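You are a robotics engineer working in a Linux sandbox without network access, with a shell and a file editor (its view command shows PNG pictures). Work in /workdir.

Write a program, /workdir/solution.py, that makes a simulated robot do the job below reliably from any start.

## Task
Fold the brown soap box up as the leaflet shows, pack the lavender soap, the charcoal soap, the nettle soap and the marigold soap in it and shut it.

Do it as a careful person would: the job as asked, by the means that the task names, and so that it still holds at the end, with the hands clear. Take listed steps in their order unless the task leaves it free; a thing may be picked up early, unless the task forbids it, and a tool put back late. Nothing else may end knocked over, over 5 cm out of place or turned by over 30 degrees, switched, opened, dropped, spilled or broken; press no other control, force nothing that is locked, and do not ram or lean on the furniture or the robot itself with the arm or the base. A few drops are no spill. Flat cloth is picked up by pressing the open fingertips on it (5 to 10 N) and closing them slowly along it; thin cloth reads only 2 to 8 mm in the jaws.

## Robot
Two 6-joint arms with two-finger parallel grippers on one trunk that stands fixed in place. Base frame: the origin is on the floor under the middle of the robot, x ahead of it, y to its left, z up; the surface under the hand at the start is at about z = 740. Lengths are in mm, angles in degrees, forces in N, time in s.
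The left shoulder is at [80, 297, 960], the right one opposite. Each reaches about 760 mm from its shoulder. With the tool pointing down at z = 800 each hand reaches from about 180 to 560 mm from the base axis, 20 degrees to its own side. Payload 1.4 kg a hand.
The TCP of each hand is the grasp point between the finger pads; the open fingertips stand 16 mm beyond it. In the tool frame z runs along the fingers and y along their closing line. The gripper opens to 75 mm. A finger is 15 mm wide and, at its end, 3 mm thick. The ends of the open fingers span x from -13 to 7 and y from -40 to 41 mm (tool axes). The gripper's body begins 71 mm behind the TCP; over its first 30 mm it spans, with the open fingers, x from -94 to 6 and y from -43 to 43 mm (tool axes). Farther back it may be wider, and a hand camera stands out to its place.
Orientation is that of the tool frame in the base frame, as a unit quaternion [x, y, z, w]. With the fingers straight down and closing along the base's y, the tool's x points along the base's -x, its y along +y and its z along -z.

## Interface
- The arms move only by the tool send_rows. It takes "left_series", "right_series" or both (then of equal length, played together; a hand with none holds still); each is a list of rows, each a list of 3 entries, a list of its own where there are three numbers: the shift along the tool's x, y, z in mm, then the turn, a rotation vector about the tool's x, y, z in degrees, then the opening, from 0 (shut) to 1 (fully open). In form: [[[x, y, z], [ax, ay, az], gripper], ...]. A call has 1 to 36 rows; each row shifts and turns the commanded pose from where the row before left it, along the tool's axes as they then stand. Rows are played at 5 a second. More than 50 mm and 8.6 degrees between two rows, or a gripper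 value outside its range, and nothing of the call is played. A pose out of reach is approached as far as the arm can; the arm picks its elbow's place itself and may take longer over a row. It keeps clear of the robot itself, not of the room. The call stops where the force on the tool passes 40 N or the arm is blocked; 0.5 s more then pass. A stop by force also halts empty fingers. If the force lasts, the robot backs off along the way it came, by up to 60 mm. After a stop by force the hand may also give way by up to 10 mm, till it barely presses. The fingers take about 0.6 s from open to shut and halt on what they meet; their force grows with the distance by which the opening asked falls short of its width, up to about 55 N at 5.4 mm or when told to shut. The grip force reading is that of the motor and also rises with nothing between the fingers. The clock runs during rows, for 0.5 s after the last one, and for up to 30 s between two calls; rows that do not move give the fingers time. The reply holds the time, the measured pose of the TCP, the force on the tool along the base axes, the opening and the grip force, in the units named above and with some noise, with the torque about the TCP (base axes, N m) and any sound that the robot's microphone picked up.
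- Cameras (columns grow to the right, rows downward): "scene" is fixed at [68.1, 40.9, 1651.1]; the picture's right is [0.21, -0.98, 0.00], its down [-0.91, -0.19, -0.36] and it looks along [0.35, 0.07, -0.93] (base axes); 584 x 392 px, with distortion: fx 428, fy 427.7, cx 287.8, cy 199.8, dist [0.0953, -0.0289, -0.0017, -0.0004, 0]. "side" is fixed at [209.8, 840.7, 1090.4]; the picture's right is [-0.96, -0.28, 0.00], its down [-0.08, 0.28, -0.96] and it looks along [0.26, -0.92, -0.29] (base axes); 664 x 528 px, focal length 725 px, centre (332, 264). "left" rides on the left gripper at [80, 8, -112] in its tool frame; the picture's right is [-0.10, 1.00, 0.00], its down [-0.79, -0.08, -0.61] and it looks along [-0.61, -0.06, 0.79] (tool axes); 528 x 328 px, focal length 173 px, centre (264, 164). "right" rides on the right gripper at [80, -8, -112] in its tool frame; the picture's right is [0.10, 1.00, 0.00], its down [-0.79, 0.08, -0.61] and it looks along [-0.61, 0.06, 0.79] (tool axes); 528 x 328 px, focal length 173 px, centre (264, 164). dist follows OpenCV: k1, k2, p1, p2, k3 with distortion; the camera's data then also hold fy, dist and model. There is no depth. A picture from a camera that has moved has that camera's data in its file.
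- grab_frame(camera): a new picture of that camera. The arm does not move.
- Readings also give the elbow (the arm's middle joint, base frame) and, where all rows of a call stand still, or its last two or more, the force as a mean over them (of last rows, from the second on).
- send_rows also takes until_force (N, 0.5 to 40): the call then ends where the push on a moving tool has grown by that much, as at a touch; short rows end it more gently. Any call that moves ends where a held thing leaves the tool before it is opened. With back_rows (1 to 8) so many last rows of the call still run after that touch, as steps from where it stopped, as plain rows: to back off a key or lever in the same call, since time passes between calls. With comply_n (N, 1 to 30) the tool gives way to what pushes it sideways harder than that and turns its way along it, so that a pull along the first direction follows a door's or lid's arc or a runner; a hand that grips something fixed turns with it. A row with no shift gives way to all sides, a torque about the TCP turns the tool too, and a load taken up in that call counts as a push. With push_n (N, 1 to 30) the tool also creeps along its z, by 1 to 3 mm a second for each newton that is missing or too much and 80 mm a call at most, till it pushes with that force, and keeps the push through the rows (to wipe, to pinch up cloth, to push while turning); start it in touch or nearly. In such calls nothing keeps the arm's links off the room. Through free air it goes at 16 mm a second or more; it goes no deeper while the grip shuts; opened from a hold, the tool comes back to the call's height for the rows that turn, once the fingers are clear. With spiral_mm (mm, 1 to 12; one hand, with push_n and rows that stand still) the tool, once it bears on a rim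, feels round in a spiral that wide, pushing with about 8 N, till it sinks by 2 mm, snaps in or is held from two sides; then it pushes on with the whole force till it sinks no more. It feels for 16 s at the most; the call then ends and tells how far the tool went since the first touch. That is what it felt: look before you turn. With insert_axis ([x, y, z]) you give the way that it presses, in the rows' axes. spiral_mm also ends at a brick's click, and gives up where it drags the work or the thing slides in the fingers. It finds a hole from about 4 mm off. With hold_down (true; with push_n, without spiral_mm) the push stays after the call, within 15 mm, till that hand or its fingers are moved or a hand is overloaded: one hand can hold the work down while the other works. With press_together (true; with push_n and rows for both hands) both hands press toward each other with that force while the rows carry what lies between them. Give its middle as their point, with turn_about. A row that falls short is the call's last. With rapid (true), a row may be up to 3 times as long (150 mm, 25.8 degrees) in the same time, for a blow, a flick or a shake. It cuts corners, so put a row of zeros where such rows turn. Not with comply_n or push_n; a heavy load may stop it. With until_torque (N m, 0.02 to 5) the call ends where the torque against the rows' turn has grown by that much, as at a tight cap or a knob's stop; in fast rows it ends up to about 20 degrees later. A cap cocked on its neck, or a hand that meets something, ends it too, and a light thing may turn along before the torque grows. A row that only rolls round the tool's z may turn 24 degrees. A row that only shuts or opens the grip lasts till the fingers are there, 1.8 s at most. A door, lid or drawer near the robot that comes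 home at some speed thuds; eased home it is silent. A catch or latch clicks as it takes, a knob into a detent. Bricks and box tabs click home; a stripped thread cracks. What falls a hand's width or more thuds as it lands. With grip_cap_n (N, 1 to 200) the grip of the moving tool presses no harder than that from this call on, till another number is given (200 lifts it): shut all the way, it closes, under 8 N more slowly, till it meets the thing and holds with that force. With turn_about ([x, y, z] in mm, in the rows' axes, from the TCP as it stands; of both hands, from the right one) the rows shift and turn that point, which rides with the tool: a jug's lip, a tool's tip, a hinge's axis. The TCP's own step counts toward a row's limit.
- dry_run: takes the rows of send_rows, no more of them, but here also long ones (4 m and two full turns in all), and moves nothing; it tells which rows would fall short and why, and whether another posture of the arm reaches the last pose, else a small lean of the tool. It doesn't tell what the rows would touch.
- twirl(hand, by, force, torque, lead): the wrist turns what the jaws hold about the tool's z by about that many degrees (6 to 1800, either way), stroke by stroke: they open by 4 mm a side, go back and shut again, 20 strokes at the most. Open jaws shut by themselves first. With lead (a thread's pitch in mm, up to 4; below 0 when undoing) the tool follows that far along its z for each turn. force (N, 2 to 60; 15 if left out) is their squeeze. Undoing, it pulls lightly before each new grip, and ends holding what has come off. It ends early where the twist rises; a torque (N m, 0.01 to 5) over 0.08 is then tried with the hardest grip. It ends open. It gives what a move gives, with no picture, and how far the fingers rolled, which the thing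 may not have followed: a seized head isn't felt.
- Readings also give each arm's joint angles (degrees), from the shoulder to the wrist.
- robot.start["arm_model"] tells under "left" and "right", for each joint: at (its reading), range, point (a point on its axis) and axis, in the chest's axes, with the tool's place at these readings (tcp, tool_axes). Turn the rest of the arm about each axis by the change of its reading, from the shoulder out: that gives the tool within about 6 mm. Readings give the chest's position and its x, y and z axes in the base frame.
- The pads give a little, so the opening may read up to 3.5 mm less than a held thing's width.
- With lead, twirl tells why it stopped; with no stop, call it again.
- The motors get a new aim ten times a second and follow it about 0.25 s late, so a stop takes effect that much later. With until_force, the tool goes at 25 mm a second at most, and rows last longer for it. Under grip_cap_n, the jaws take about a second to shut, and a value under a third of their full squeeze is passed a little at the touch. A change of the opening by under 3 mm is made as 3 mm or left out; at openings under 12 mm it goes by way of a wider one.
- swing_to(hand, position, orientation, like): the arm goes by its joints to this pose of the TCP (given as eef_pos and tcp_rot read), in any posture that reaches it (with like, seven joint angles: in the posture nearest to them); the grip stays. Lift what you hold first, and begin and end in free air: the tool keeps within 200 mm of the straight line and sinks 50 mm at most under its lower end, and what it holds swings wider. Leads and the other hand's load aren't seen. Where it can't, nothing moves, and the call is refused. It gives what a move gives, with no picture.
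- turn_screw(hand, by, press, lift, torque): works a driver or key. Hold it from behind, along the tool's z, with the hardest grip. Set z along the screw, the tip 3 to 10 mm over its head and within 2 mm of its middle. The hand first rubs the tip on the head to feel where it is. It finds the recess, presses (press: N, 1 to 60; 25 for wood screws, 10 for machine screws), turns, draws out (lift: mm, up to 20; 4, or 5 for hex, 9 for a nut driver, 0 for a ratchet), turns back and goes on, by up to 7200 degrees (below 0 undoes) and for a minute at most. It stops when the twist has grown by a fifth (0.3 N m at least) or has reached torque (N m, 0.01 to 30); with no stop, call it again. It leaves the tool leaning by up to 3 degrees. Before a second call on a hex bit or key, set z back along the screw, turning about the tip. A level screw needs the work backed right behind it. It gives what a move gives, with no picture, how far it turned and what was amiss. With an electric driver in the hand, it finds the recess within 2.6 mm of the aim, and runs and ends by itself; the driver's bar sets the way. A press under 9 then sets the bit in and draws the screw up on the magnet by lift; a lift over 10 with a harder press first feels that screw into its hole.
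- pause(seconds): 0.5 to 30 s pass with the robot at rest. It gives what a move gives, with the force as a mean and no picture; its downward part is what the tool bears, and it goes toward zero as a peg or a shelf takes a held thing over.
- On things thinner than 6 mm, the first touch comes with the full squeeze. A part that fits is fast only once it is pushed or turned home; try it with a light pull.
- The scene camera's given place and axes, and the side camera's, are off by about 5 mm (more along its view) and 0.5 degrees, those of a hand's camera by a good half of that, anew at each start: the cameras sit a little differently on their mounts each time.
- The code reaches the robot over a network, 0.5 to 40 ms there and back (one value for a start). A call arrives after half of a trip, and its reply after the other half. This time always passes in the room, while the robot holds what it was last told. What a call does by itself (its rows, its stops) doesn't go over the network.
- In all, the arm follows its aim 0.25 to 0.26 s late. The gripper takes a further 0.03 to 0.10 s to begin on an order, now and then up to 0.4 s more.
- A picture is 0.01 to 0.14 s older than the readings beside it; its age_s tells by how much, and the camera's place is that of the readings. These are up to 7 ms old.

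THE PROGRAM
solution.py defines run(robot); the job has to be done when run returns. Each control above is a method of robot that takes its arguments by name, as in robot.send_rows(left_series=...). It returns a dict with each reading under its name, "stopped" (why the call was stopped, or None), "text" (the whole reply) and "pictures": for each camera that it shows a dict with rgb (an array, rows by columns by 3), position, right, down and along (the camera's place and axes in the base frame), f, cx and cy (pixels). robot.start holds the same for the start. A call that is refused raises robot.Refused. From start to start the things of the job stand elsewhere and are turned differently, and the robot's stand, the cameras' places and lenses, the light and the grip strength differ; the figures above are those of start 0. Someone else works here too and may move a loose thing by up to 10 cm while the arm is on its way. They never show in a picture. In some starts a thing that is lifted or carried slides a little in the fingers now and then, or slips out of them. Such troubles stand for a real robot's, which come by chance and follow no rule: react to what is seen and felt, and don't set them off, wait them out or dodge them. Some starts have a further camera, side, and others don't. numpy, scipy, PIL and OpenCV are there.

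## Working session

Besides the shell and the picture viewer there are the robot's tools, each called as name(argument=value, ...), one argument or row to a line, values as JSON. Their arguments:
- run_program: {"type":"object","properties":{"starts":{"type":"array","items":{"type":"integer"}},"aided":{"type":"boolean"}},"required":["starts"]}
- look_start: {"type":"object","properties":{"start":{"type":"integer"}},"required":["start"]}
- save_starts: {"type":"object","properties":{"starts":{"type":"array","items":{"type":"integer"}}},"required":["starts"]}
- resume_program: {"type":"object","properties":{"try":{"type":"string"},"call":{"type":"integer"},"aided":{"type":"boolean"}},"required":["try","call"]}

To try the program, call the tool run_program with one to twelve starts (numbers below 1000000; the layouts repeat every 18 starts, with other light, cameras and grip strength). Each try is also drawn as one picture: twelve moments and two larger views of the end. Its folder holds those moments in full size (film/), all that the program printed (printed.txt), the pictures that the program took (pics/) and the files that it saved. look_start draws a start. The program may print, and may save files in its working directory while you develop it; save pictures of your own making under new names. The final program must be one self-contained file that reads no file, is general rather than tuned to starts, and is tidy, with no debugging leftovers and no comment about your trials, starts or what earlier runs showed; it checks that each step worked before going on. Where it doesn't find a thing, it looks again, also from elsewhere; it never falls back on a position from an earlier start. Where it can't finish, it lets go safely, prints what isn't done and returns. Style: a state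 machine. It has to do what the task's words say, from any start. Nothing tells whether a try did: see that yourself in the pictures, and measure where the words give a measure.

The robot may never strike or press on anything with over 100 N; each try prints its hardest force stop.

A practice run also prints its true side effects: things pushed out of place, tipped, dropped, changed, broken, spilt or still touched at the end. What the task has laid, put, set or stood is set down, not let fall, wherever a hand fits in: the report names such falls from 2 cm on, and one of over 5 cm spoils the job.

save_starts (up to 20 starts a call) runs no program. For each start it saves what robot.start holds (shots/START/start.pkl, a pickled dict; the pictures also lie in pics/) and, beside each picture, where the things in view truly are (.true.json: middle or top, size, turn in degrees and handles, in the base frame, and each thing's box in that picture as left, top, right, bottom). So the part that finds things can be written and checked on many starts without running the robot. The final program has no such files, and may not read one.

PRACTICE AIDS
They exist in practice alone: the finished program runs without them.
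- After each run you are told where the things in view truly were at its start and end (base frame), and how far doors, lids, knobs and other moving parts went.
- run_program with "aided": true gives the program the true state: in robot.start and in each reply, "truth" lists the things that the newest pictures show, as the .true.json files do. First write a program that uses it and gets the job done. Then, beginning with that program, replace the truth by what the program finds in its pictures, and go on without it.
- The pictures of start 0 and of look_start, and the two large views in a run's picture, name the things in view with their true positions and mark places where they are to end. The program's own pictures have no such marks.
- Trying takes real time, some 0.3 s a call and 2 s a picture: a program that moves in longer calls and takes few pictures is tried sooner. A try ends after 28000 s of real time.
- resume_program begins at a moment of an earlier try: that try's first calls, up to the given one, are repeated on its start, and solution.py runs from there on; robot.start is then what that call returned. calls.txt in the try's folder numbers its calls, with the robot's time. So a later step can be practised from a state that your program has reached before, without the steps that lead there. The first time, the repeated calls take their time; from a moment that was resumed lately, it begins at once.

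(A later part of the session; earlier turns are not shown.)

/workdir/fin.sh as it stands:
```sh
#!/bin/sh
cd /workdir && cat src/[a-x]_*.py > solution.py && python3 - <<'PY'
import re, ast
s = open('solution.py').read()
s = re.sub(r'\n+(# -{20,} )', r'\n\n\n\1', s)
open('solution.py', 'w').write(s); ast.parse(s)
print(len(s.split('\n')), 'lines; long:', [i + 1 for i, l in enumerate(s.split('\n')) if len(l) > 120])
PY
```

```bash
cd /workdir; ls src; wc -l src/*; cat runs/102_start113/out.txt | head -100
```

```text
a_geom.py
b_arm.py
c_view.py
d_box.py
d_soap.py
d_track.py
e_rig.py
f_setup.py
g_fold.py
h_soap.py
i_shut.py
j_main.py
y_dev.py
   127 src/a_geom.py
   169 src/b_arm.py
   110 src/c_view.py
   181 src/d_box.py
   113 src/d_soap.py
   195 src/d_track.py
   218 src/e_rig.py
   179 src/f_setup.py
   388 src/g_fold.py
   169 src/h_soap.py
   236 src/i_shut.py
   236 src/j_main.py
   179 src/y_dev.py
  2500 total
resume ('100_start113', 354) 4.37
 > roll_front 354
  l 392 15,37,3 -3,0,-16 tip 9,39,1 rot 1,1,0 F 2,1,14 w0.0 
  r 392 -42,-42,28 1,0,-27 tip -43,-44,31 rot -1,-1,0 F -4,1,26 w38.2 
## TROUBLE 395 rolling_front the inner wall does not go down
   T 444,-5,3 F=52 T=50 I=10 B=32 LS=89 LFE=86 LBE=94 RS=81 RFE=82 RBE=94  
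 > roll_front 410
   ! 456 ['heard: click, click']
   T 446,-9,4 F=89 T=84 I=95 RS=89 RFE=90  
END 470 t 668.4 real 178.54 clicks 2
```

```bash
cd /workdir; cat src/g_fold.py
```

```text
# ---------------------------------------------------------------- folding the tray

def hold(rig, arm, u, v, force, lean=33.0, sideways=(0, 0)):
    """Holds the base down under shut fingers, the hand leaning out of the other one's way."""
    def aim(z, push=(0, 0, 0)):
        return rig.on_box((u, v, z), 0, 3, -arm.side * lean, 0, force=push)

    while u < 45 and not arm.clear(arm.command(aim(3, (*sideways, -force)))):
        u += 5
    if rig.fingertip(arm)[2] < 20:
        rig.move(arm, arm.aim.shifted(0 * UP), arm.aim.shifted(12 * UP), aim(15))
    else:
        rig.swing({arm: [aim(75)]})
    rig.move(arm, aim(3), aim(3, (*sideways, -force)), step=15)


def side_u(rig, arm):
    """Where a side wall is worked on: by its middle, unless that is too near the robot."""
    return np.clip(308 - rig.box.at((0, 110 * arm.side, 0))[0], -8, 50)


def at_side(rig, arm, angle, radius, roll, gap=30, force=0, push=0, z=0):
    """The outer fingertip under a side wall that is folded so far, bearing across it and pushing toward its crease."""
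    s = arm.side
    along, across = vec(0, s * cos(angle), sin(angle)), vec(0, -s * sin(angle), cos(angle))
    return rig.on_box(vec(side_u(rig, arm), s * SIDE_V, z) + radius * along, 0, 0, -roll * s, gap,
                      (0, s * gap / 2, TIP), force * across - push * along)


def side_polar(rig, arm):
    """The angle and the distance at which the outer fingertip stands from the side's crease."""
    _, v, z = rig.box.local(arm.point(arm.aim.point))
    return bearing(arm.side * v - SIDE_V, z), np.hypot(arm.side * v - SIDE_V, z)


def pry_side(rig, arm):
    """Presses a pad on the flat side's cut edge and takes it up; the crease keeps a little of that."""
    def aim(angle, off=0, force=0, push=0, z=0):
        return at_side(rig, arm, angle, WALL + off, 8, 46, force, push, z)

    rig.swing({arm: [aim(0, 10, z=70)]})
    rig.move(arm, aim(0, 10, z=13))
    rig.move(arm, aim(0, 8, -3), step=5)
    rig.move(arm, aim(0, 0, -3, 15), step=14)
    rig.move(arm, aim(2, 0, 2, 16), aim(18, 0, 8, 15), aim(32, 0, 9, 12), aim(34, 0, 9, 12, 6), step=10)
    if side_polar(rig, arm)[0] < 36:
        rig.move(arm, aim(36, 0, 9, 11, 15), step=10)
    rig.move(arm, aim(44, 4), aim(32, 17), step=15)


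def break_side(rig, arm):
    """Gets a fingertip under the raised edge and lifts, ever harder, until the crease gives."""
    rig.move(arm, at_side(rig, arm, 20, 56, 40), at_side(rig, arm, 0, 50, 40, force=-2, z=1),
             at_side(rig, arm, 0, 31, 40, force=-1, push=3, z=1), step=12)
    force, (angle, radius) = 7, side_polar(rig, arm)
    for _ in range(10):
        rig.move(arm, at_side(rig, arm, angle + 8, min(radius, 38) - 2, 40, 30, force, 0.3 * force), step=14)
        before, (angle, radius) = angle, side_polar(rig, arm)
        if angle > 50 or radius > 44:
            break
        force = min(force + 1.5 * (angle - before < 6), 14)
    rig.move(arm, at_side(rig, arm, angle - 6, 39, 40), at_side(rig, arm, 16, 44, 40), step=15)


def raise_side(rig, arm):
    """Folds a side wall up and presses it well over, so that it springs back to upright."""
    s, name, holder = arm.side, arm.name + " side", rig.other(arm)
    rig.unsure = {name: (-5, 125), arm.name + " front ear": (-70, 20), arm.name + " back ear": (-70, 20)}

    def aim(angle, force=0, radius=29):
        return at_side(rig, arm, angle, radius, np.interp(angle, (20, 60, 100), (40, 25, 10)), 30, force,
                       0.2 * force * (angle < 130), 3)

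    if rig.box.folds[name] < 18:
        hold(rig, holder, side_u(rig, arm), -10 * s, 25, 35, (0, 6 * s))
        pry_side(rig, arm)
        rig.move(holder, holder.aim.shifted(0 * UP, force=-25 * UP))
        break_side(rig, arm)
    else:
        rig.swing({arm: [aim(0, 0, 54).shifted(70 * UP, 30)]})
    hold(rig, holder, side_u(rig, arm), -30 * s, 20, 35)
    rig.move(arm, aim(6, 0, 48), aim(0, 0, 25), aim(30, 4, 24), step=10)
    force, (angle, radius) = 4, side_polar(rig, arm)
    for _ in range(14):
        rig.move(arm, aim(angle + 17, force, 24), step=14)
        before, (angle, radius) = angle, side_polar(rig, arm)
        if angle > 122 or radius > 42:
            break
        force = min(force + 1.5 * (angle - before < 8), 12)
    if angle > 122 and radius < 38:
        rig.trace({arm: [aim(135, 7), aim(145, 12), aim(155, 18), aim(165, 24), aim(170, 27)]}, 4)
        rig.move(arm, aim(150, 3), aim(125, 0, 32), aim(100, 0, 33), aim(62, 0, 38), step=15)
    rig.box.folds.update({name: 88, arm.name + " front ear": -35, arm.name + " back ear": -35})
    rig.lift(arm, holder)


def twist_ear(rig, arm, end, fold, least, most):
    """Pinches an ear (end is 1 at the back and -1 at the front) and turns it in about its crease."""
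    s = arm.side

    def aim(angle, gap, z=16):
        heading = max(angle, least) if end > 0 else 180 - max(angle, least)
        return rig.on_box((end * (EAR_U + 35 * cos(angle)), s * (SIDE_V - 35 * sin(angle)), z), -s * heading, gap=gap)

    start, first = max(fold, fold / 2), max(fold, least)
    rig.swing({arm: [aim(start, 60 if fold < 30 else 36, 75)]})
    rig.move(arm, aim(start, None))
    rig.settle(arm)
    rig.move(arm, aim(max(start, 0), 30), aim(first, 0))
    rig.pinch(arm)
    rig.move(arm, *[aim(angle, 0) for angle in np.linspace(first, most, 9)[1:]], step=40)
    rest = 0.535 * most
    rig.move(arm, *[aim(angle, 0) for angle in np.linspace(most, rest, 4)[1:]],
             aim(rest, 18), aim(rest, 18), aim(rest, 18, 70))


def squeeze_ear(rig, arm):
    """Runs the open fingers along the side wall, which lays the back ear against it, and squeezes both."""
    def aim(u, inner, outer, z=18):
        return rig.on_box((EAR_U + u, arm.side * (SIDE_V - (inner + outer) / 2), z), gap=inner - outer)

    rig.swing({arm: [aim(42, 22, -22, 70)]})
    rig.move(arm, aim(42, 22, -22))
    rig.move(arm, aim(10, 24, -20), aim(-6, 24, -16), aim(-18, 20, -8), aim(-26, 14, -3), step=8)
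    rig.move(arm, aim(-26, 1.5, 1.5))
    rig.pinch(arm)
    rig.move(arm, aim(-26, 14, -2), aim(-18, 22, -4), aim(-6, 24, -10), aim(10, 24, -18), aim(16, 24, -20),
             aim(16, 24, -20, 70), step=12)


def fold_ear(rig, arm, end):
    name, holder = arm.name + (" back ear" if end > 0 else " front ear"), rig.other(arm)
    fold = rig.box.folds[name]
    rig.unsure = {name: (-60, 130), arm.name + " side": (60, 110)}
    hold(rig, holder, 0, 38 * holder.side, 15)
    if end < 0:
        twist_ear(rig, arm, end, fold, 25, 162)
    else:
        if fold < 50:
            twist_ear(rig, arm, end, fold, 0, 120)
        squeeze_ear(rig, arm)
    rig.box.folds[name] = 88
    rig.lift(arm, holder)


def tip_tray(rig):
    """Holds the back wall down and tips the tray up by a side wall; after that the lid stands off the table."""
    arm = rig.nearer(rig.box.y)
    s, holder = arm.side, rig.other(arm)
    rig.unsure = {"back": (0, 45), "lid": (-10, 30), arm.name + " side": (60, 110)}

    def aim(tilt, gap=None, z=18, pull=0):
        place = vec(END_U, 0, 0) + rot([0, tilt, 0]) @ vec(-68, s * SIDE_V, z)
        return rig.on_box(place, 0, 23 - tilt, 0, gap, force=pull * vec(sin(tilt), 0, cos(tilt)))

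    def on_back(z, force=0):
        return rig.on_box((104, -8 * s, z), 85 * s, 32, 0, 0, force=(0, 0, -force))

    rig.swing({holder: [on_back(75)], arm: [aim(0, 40, 75)]})
    rig.play({holder: holder.rows([on_back(12)]), arm: arm.rows([aim(0)])})
    rig.settle(*rig.arms)
    rig.move(holder, on_back(3), on_back(3, 27), step=15)
    rig.pinch(arm)
    rig.trace({arm: [aim(tilt, pull=4) for tilt in (12, 24, 33, 39)]}, 4)
    rig.move(arm, aim(28), aim(14))
    rig.move(holder, on_back(3), on_back(16))
    rig.move(arm, aim(0))
    rig.grip(26, arm)
    rig.box.folds["back"] = 12
    rig.lift(arm, holder)


def raise_back(rig):
    """Gets a fingertip under a wing and stands the lid up; it springs about half way back."""
    arm = rig.nearer(rig.box.y)
    s, holder = arm.side, rig.other(arm)
    rig.unsure = {"back": (5, 70), "lid": (-10, 40), arm.name + " wing": (-10, 30)}

    def aim(angle, v, force=0):
        along, across = vec(cos(angle), 0, sin(angle)), vec(-sin(angle), 0, cos(angle))
        return rig.on_box(vec(END_U, s * v, 0) + 112 * along - 6 * across, 0, 5, -42 * s, 0, force=force * across)

    def on_base(z, force=0):
        return rig.on_box((10, 0, z), 85 * s, 28, 0, 0, force=(0, 0, -force))

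    def over_table(v, z=4.5):
        return rig.on_box((END_U + 112, s * v, z), 0, 5, -42 * s, 0)

    rig.swing({holder: [on_base(75)], arm: [over_table(140, 65)]})
    rig.play({holder: holder.rows([on_base(3), on_base(3, 22)], 15), arm: arm.rows([over_table(140, 8)], 15)})
    rig.trace({arm: [over_table(v) for v in (135, 130, 125, 120, 114, 108, 102)]}, 3, 3)
    rig.move(arm, aim(25, 92, 1), *[aim(angle, 92, 2.5) for angle in (45, 60, 75, 90, 102)], step=15)
    rig.move(arm, aim(75, 92), aim(50, 92), aim(35, 95), aim(35, 150))
    rig.box.folds["back"] = 39
    rig.lift(arm, holder)


def front_hands(rig, force, u=15, v=37, lean=32, brace=None, swap=False):
    """Has the farther hand hold the base down, and gives the nearer one for the work on the front."""
    arm = rig.nearer(-rig.box.y if swap else rig.box.y)
    rig.unsure = {"front": (-5, 100), "top": (-10, 110), "inner": (-10, 130)}
    hold(rig, rig.other(arm), u, -v * arm.side, force, lean, (-(brace or force / 5), 0))
    return arm


def front_folds(box):
    """The front wall's angle, and how far the inner wall is bent against it."""
    return box.folds["front"], box.folds["top"] + box.folds["inner"]


def front_is_locked(box):
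    front, bend = front_folds(box)
    return front > 80 and bend > 135


def pry_front(rig):
    """Takes the three front panels up by their cut edge, in two goes; the weakest of their creases gives."""
    tries = rig.tries("pry")
    thrust = min(12 + tries / 2, 15)
    arm = front_hands(rig, 26, brace=0.75 * thrust, swap=tries % 2)
    s = arm.side

    def aim(angle, off=0, push=0, rise=0, z=0):
        along, across = vec(-cos(angle), 0, sin(angle)), vec(sin(angle), 0, cos(angle))
        return rig.on_box(vec(-END_U, 20 * s, z) + (83.4 + off) * along, -90 * s, 3, 5 * s * max(0, 1 - angle / 45),
                          OPENING, (0, -s * OPENING / 2, TIP), rise * across - push * (along + vec(0, 0.15 * s, 0)))

    rig.swing({arm: [aim(0, 8, z=90)]})
    rig.move(arm, aim(0, 8, z=13))
    rig.move(arm, aim(0, 5, rise=-3), step=5)
    rig.move(arm, aim(0, 0, thrust, -4), step=12)
    rig.move(arm, aim(2, 0, thrust, 1), aim(12, 0, thrust, 2), aim(24, -1, thrust, 2), aim(34, -3, thrust, 2),
             aim(46, -7, 11, 2), step=12)
    rig.move(arm, aim(32, -2, 6), aim(20, 0, 2), aim(12, 12), aim(0, 10, z=4), step=15)
    rig.move(arm, aim(0, 0, 2, 0, 2), aim(12, 0, 4, 0, -12), aim(30, 0, 5, 2, -15), aim(55, 0, 4, 3, -20),
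             aim(70, 0, 2, 3, -22), aim(80, 0, 0, 3, -22), step=12)
    rig.move(arm, aim(55, 0, z=-16), aim(40, 14, z=-12))
    rig.box.folds.update({"front": 22, "top": 35})
    rig.lift(arm, rig.other(arm))


def knead_front(rig):
    """Stands the inner wall up, pinches it down to the strip, and works both creases of the front wall by it."""
    arm = front_hands(rig, 26, 3, 33, 35)
    s, holder, (front, bend) = arm.side, rig.other(arm), front_folds(rig.box)
    upright = np.clip(front + (1 if bend < 25 else 0.3) * (86 - front - bend), 8, 82)

    def at_edge(share, off=0, force=0):
        """The near pad on the cut edge, so far on the way to upright."""
        wall, inner = front + share * (upright - front), min(86, front + bend + share * (86 - front - bend))
        place = (-END_U - WALL * cos(wall) - 46 * cos(inner) - off, 28 * s,
                 max(5, WALL * sin(wall) + 44 * sin(inner) - 17))
        return rig.on_box(place, -90 * s, 8, 0, OPENING, (0, -s * OPENING / 2, TIP),
                          (force * sin(inner), 0, force * cos(inner)))

    def aim(angle, gap=0, lean=0, lift=0, up=4, off=0):
        place = -END_U - WALL * cos(angle) - up * sin(lean) - off, 28 * s, CARD / 2 + WALL * sin(angle) + up
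        slant = angle + 15 if lift > 0 else angle - 10
        return rig.on_box(place, -90 * s, 8, -lean * s, gap, force=lift * vec(sin(slant), 0, cos(slant)))

    def angle_now():
        u, _, z = rig.fingertip(arm)
        return bearing(-END_U - u, z - 5)

    rig.swing({arm: [at_edge(0, 12).shifted(60 * UP, OPENING)]})
    rig.move(arm, at_edge(0, 12), step=15)
    rig.settle(arm)
    rig.move(arm, at_edge(0, 0, 1), *[at_edge(share, 0, 3) for share in (0.3, 0.6, 1)], aim(upright, 14), step=12)
    rig.pinch(arm)
    if bend < 42:
        braced, angle = holder.aim, angle_now()
        rig.move(holder, braced.shifted(0 * UP, force=yaw(rig.box.heading) @ vec(3, 0, -26)))
        for force in (5, 7, 8.5, 10, 11, 12):
            if angle > 50:
                rig.move(arm, aim(angle - 20, 0, 12, -force), step=10)
                angle = angle_now()
        rig.move(arm, aim(min(angle, 25), 0, 14, -7), aim(8, 0, 18, -8), step=12)
        rig.move(holder, braced)
    force, angle = 6, max(angle_now(), 20)
    for _ in range(9):
        rig.move(arm, aim(min(angle + 18, 88), 0, np.interp(angle, (40, 70), (17, 8)), force), step=12)
        before, angle = angle, angle_now()
        if angle > 78:
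            break
        force = min(force + 1.5 * (angle - before < 9), 12)
    rig.move(arm, aim(88, 0, 8, 3), aim(65, 0, 8), aim(48, 0, 4), step=15)
    rig.move(arm, aim(48, 40, off=4), aim(48, 40, off=4), aim(48, 40, up=60, off=4), step=15)
    rig.box.folds.update({"front": 42, "top": 42, "inner": 2})
    rig.lift(arm, holder)


def roll_front(rig):
    """Stands the front wall on the ears, rolls the inner wall over them and squeezes the three together."""
    arm = front_hands(rig, 16)
    s, (front, bend) = arm.side, front_folds(rig.box)
    rolled = bend > 85

    def along(angle):
        return vec(-cos(angle), 0, sin(angle))

    def far_tip(place, gap, lean, ahead, down):
        return rig.on_box(place, -90 * s, 8, -lean * s, gap, (0, s * (gap / 2 + 1), TIP), (ahead, 0, -down))

    def pushing(wall, top, ahead=0, down=0, off=0, radius=np.interp(bend, (55, 75), (35, 25))):
        """The far fingertip on the inner wall, so far from the front wall's crest."""
        angle = wall + max(top, bend)
        place = WALL * along(wall) + radius * along(angle) + (CARD / 2 + off) * along(angle - 90)
        return far_tip(place + (-END_U, 42 * s, CARD / 2), 44, -14, ahead, down)

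    def plunging(z, force):
        """The far fingertip presses the inner wall down, the near one stands just outside the front wall."""
        u = -47 if rolled else np.interp(z, (20, 29, 38), (-47, -42, -38))
        return far_tip((u, 42 * s, z), u + 81, np.interp(z, (26, 38), (-3, -13)), 1, force)

    def astride(u, z, gap, down=0, lean=0, ahead=0, pitch=18):
        """The near pad at u outside the wall."""
        return rig.on_box((u, 42 * s, z), -90 * s, pitch, -lean * s, gap, (0, -s * gap / 2, TIP), (ahead, 0, -down))

    def at_crest(wall, ahead=0, off=0, gap=OPENING):
        return astride(-END_U - WALL * cos(wall) - 1 - off, WALL * sin(wall) - 7, gap, 0, -14, ahead, 8)

    def tip_now():
        return rig.box.local(arm.point(arm.aim.point))

    start = at_crest(front, off=13) if rolled else pushing(front, bend, off=11 + 22 * max(0, cos(front + bend)))
    rig.swing({arm: [start.shifted(55 * UP, start.gap)]})
    rig.move(arm, start, step=15)
    rig.settle(arm)
    if rolled:
        rig.trace({arm: [at_crest(front + 8, 2), at_crest(78, 3), at_crest(89, 3), at_crest(89, 3, gap=32)]}, 5)
    else:
        rig.trace({arm: [pushing(front + 7, bend + 4, 1.5), pushing(max(64, front + 12), 54, 2.5),
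                         pushing(78, 62, 2.5, 1.5), pushing(87, 73, 2.5, 3), pushing(89, 86, 2, 5)]}, 5)
        for _ in range(3):
            if tip_now()[0] < -48 and tip_now()[2] > 36:
                rig.trace({arm: [pushing(89, 86, 2.5, 3, radius=33)]}, 7)
    force, z = (5, 40) if rolled else (9, tip_now()[2])
    for _ in range(9):
        rig.move(arm, plunging(min(z, 43) - 4, force), step=40)
        before, z = z, tip_now()[2]
        if z < 21:
            break
        force = min(force + 3 * (before - z < 3), 27)
    else:
        raise Trouble("the inner wall does not go down")
    rig.move(arm, *[astride(-79, 14, 24, 3, 2, pitch=8)] * 2, astride(-81, 26, 22, 5, 18), step=40)
    rig.move(arm, astride(-76, 24, 0, 2, 18), astride(-74, 24, 0, 2, 18), step=40)
    rig.move(arm, astride(-71, 23, 0, 2, 4))
    rig.pinch(arm, grip_cap_n=14)
    rig.move(arm, astride(-71, 20, 0, 12, 4, 2), astride(-71, 20, 0, 21, 4, 3), step=15)
    press_tabs(rig, rig.other(arm))
    rig.move(arm, astride(-71, 18, 0), astride(-84, 18, 30), astride(-84, 18, 30), astride(-84, 80, 30), step=15,
             grip_cap_n=200)
    rig.box.folds.update({"front": 89, "top": 85, "inner": 95})
    rig.lift(arm, rig.other(arm))


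def press_tabs(rig, arm):
    """Presses on top of the front wall, which the other hand keeps squeezed, until the tabs click home."""
    def aim(z, force=0):
        return rig.on_box((4 - END_U, 64 * arm.side, z), 0, 0, -37 * arm.side, 0, force=(force / 12, 0, -force))

    clicks = rig.clicks
    rig.move(arm, arm.aim.shifted(0 * UP), arm.aim.shifted(55 * UP), aim(58))
    rig.settle(arm, within=1.5)
    rig.move(arm, aim(44, 4), step=6)
    for force in (12, 17, 22, 26):
        rig.move(arm, aim(42, force))
        if rig.clicks > clicks:
            break
    rig.move(arm, aim(42, 18))


def seat_front(rig):
    """Presses the top of the front wall down over each tab."""
    arm = rig.nearer(rig.box.y)

    def aim(v, z, force=0):
        return rig.on_box((3.4 - END_U, v * arm.side, z), gap=0, force=(0, 0, -force))

    rig.swing({arm: [aim(45, 80)]})
    for v in (45, -45):
        rig.move(arm, aim(v, 54))
        rig.settle(arm, within=1.5)
        rig.move(arm, aim(v, 42, 4), aim(v, 41, 20), aim(v, 41, 20), aim(v, 42), aim(v, 54), step=10)
    rig.lift(arm)
```

```bash
cd /workdir; ./fin.sh; cat runs/102_start113/verb.txt | head -90; ls runs/102_start113 runs/102_start113/pics | head -100
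```

```text
2321 lines; long: []
resume ('100_start113', 354) 4.37
 > roll_front 354
  l 356 15,37,75  tip 11,37,75 rot 0,0,0 F -9,4,2 w0.0 [BW=32 FW=36 IW=1 LBE=94 LFE=81 LS=85 RBE=94 RFE=82 RS=80 WT=50 box=444,-3,741/3/0]
  l 358 15,37,3 -3,0,-16 tip 10,39,1 rot 1,0,0 F 4,0,16 w0.0 [box=443,-3,741/3/0]
  r 360 -119,-42,115  tip -120,-43,116 rot 0,0,0 F -5,-6,0 w43.9 [box=443,-3,741/2/0]
  r 362 -119,-42,60  tip -120,-42,63 rot 1,0,0 F 0,0,1 w43.9 []
  r 364 -119,-42,60  tip -120,-43,59 rot 0,0,0 F -3,-5,1 w43.9 []
  r 366 -98,-42,63 2,0,0 tip -94,-41,65 rot 0,-1,0 F 2,3,-1 w43.9 [FW=46 IW=2 LS=84 WT=60]
  r 368 -76,-42,68 3,0,0 tip -73,-41,69 rot 1,-1,0 F -3,0,0 w43.9 [FW=62 LFE=84 LS=83 WT=63]
  r 370 -56,-42,63 3,0,-2 tip -59,-42,62 rot 0,1,0 F -5,-3,1 w43.9 [FW=69 IW=4 LFE=86 RFE=84 WT=74]
  r 372 -44,-42,54 3,0,-3 tip -46,-42,54 rot 0,0,0 F -8,-5,5 w43.9 [FW=81 IW=6 LFE=92 LS=84 RFE=100 RS=81 WT=78]
  r 374 -40,-42,45 2,0,-5 tip -39,-42,46 rot 0,0,0 F -2,0,6 w43.9 [FW=91 IW=9 LFE=104 LS=86 RFE=115 RS=86 box=443,-3,741/3/0]
  r 376 -38,-42,39 1,0,-9 tip -40,-42,40 rot 0,0,0 F 1,1,9 w44.2 [IW=10 LFE=102 LS=89 RS=91 WT=87]
  r 378 -39,-42,36 1,0,-9 tip -40,-42,38 rot 0,-1,0 F -2,-1,8 w41.1 [FW=90 LFE=90 RFE=113 RS=92 WT=89]
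  r 380 -40,-42,34 1,0,-12 tip -41,-42,37 rot 0,-1,0 F -2,1,12 w41.1 [IW=11]
  r 382 -40,-42,33 1,0,-15 tip -41,-43,37 rot 0,-1,0 F -6,-2,18 w41.1 [IW=12]
  r 384 -40,-42,33 1,0,-18 tip -42,-43,36 rot 0,-1,0 F -6,-1,20 w41.1 [IW=13 RFE=112 WT=88]
  r 386 -41,-42,32 1,0,-21 tip -43,-43,35 rot -1,-1,0 F -1,2,20 w41.1 [IW=15 WT=87]
  r 388 -41,-42,31 1,0,-24 tip -43,-44,34 rot -1,-1,0 F -5,1,25 w41.1 [FW=91 IW=17 RFE=111 WT=86]
  r 390 -42,-42,30 1,0,-27 tip -43,-44,32 rot -1,-1,0 F -2,1,24 w38.5 [IW=22 RFE=110 WT=84]
  r 392 -42,-42,28 1,0,-27 tip -43,-44,31 rot -1,-1,0 F -4,1,26 w38.2 [IW=25 RFE=108 WT=83]
  l 392 15,37,3 -3,0,-16 tip 9,39,1 rot 1,1,0 F 2,1,14 w0.0 
  r 392 -42,-42,28 1,0,-27 tip -43,-44,31 rot -1,-1,0 F -4,1,26 w38.2 
## TROUBLE 395 rolling_front the inner wall does not go down
   T 444,-5,3 F=52 T=50 I=10 B=32 LS=89 LFE=86 LBE=94 RS=81 RFE=82 RBE=94  
 > roll_front 410
  l 412 15,37,75  tip 15,37,75 rot 0,0,0 F -11,4,0 w0.0 [FW=52 IW=10 LFE=86 L=-1 RS=81 WT=50 box=443,-4,741/3/0]
  l 414 15,37,3 -3,0,-16 tip 10,39,1 rot 1,1,0 F -2,3,16 w0.0 [RFE=82]
  r 416 -99,-42,122  tip -100,-42,122 rot 0,0,0 F -4,-6,-1 w43.9 []
  r 418 -99,-42,67  tip -99,-41,69 rot 0,0,0 F 1,0,1 w43.9 []
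  r 420 -99,-42,67  tip -98,-43,66 rot 0,0,0 F 3,4,0 w43.9 []
  r 422 -79,-42,64 2,0,0 tip -77,-41,66 rot 0,-1,0 F -3,0,4 w43.9 [FW=63 LFE=87 RFE=83 WT=52]
  r 424 -74,-42,65 3,0,0 tip -68,-41,69 rot 0,-1,0 F -6,-6,2 w43.9 [FW=68 LFE=88 LS=88 RFE=84 RS=80 WT=54]
  r 426 -58,-42,62 3,0,-2 tip -59,-41,61 rot 0,0,0 F -2,0,0 w43.9 [FW=72 IW=12 RFE=85 WT=66]
  r 428 -46,-42,53 3,0,-3 tip -47,-41,52 rot 0,0,0 F -3,-1,4 w43.9 [FW=83 IW=14 LFE=89 RFE=98 RS=81 WT=71]
  r 430 -42,-42,45 2,0,-5 tip -41,-42,44 rot 0,0,0 F -1,1,5 w44.2 [FW=89 IW=17 LFE=90 RFE=107 RS=86 WT=77]
  r 432 -38,-42,39 1,0,-9 tip -42,-42,34 rot 0,1,0 F -2,1,7 w43.9 [FW=91 IW=21 LS=89 RFE=104 RS=92 WT=88]
  r 434 -41,-42,30 1,0,-9 tip -43,-42,33 rot 0,-1,0 F -4,0,9 w40.0 [FW=90 IW=23 RFE=103 box=442,-4,741/3/0]
  r 436 -42,-42,29 1,0,-12 tip -44,-42,32 rot -1,-1,0 F -1,1,12 w40.0 [IW=26 RFE=102]
  r 438 -43,-42,28 1,0,-15 tip -45,-42,29 rot -1,0,0 F -2,1,14 w40.0 [FW=91 IW=32 RFE=101 WT=87]
  r 440 -44,-42,25 1,0,-18 tip -51,-45,4 rot -1,1,0 F 1,-1,10 w37.2 [FW=90 IW=55 LS=90 RFE=90 RS=91 WT=98]
  r 442 -81,-42,26 0,0,-5 tip -79,-51,14 rot -3,-1,0 F -9,-3,1 w23.1 [FW=91 IW=99 LFE=92 RFE=92 RS=89 WT=71 box=445,-7,742/5/1]
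  r 444 -74,-42,24 0,0,-2 tip -70,-51,16 rot -3,-1,0 F -5,-3,2 w14.3 [BW=31 IW=112 LFE=90 RFE=90 WT=68 box=447,-7,744/6/2]
  r 446 -71,-42,23 0,0,-2 tip -68,-47,13 rot -2,-1,2 F 1,0,-2 w8.6 [IW=116 WT=64 box=446,-6,742/5/0]
  r 449 -71,-42,20 3,0,-21 tip -67,-50,10 rot -2,-1,1 F -4,-2,16 w9.1 [IW=115 WT=65 box=446,-6,741/5/0]
  l 451 -70,64,58  tip -70,64,55 rot 0,0,0 F 0,-1,1 w0.0 [IW=114 WT=66]
  l 453 -70,64,58  tip -70,63,58 rot 0,0,0 F 1,0,-1 w0.0 [IW=113]
  l 455 -70,64,44 0,0,-4 tip -72,67,45 rot 1,0,0 F -1,1,4 w0.0 [IW=112 WT=67]
   ! 456 ['heard: click, click']
  l 457 -70,64,42 1,0,-12 tip -70,69,42 rot 1,0,0 F -2,1,12 w0.0 [IW=101 WT=79]
  l 459 -70,64,42 2,0,-18 tip -72,68,41 rot 1,0,0 F -6,5,19 w0.0 [WT=80]
  r 461 -84,-42,80  tip -85,-45,77 rot 0,0,0 F 3,1,-3 w29.6 [IW=95 WT=84 box=445,-7,741/4/0]
  r 463 -86,-77,130  tip -85,-77,129 rot 0,0,0 F 2,1,0 w29.6 [FW=89 box=445,-8,741/4/0]
  l 464 -69,99,130  tip -71,98,126 rot 0,0,0 F 1,0,-2 w0.0 []
   T 446,-9,4 F=89 T=84 I=95 RS=89 RFE=90  
END 470 t 668.4 real 178.54 clicks 2
runs/102_start113:
calls.txt
film
film.png
keep.pkl
log.pkl
out.txt
pics
printed.txt
solution.py
verb.txt

runs/102_start113/pics:
403_scene.json
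403_scene.png
405_scene.json
405_scene.png
407_scene.json
407_scene.png
409_scene.json
409_scene.png
411_scene.json
411_scene.png
413_scene.json
413_scene.png
415_scene.json
415_scene.png
417_scene.json
417_scene.png
419_scene.json
419_scene.png
421_scene.json
421_scene.png
423_scene.json
423_scene.png
425_scene.json
425_scene.png
427_scene.json
427_scene.png
429_scene.json
429_scene.png
431_scene.json
431_scene.png
433_scene.json
433_scene.png
435_scene.json
435_scene.png
437_scene.json
437_scene.png
439_scene.json
439_scene.png
441_scene.json
441_scene.png
442_left.json
442_left.png
443_right.json
443_right.png
444_scene.json
444_scene.png
456_left.json
456_left.png
457_right.json
457_right.png
459_scene.json
459_scene.png
461_scene.json
461_scene.png
463_scene.json
463_scene.png
465_scene.json
465_scene.png
467_scene.json
467_scene.png
469_scene.json
469_scene.png
471_scene.json
471_scene.png
473_scene.json
473_scene.png
475_scene.json
475_scene.png
477_scene.json
477_scene.png
479_scene.json
479_scene.png
481_scene.json
481_scene.png
483_scene.json
483_scene.png
485_scene.json
485_scene.png
487_scene.json
487_scene.png
489_scene.json
489_scene.png
491_scene.json
491_scene.png
493_scene.json
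493_scene.png
495_scene.json
```

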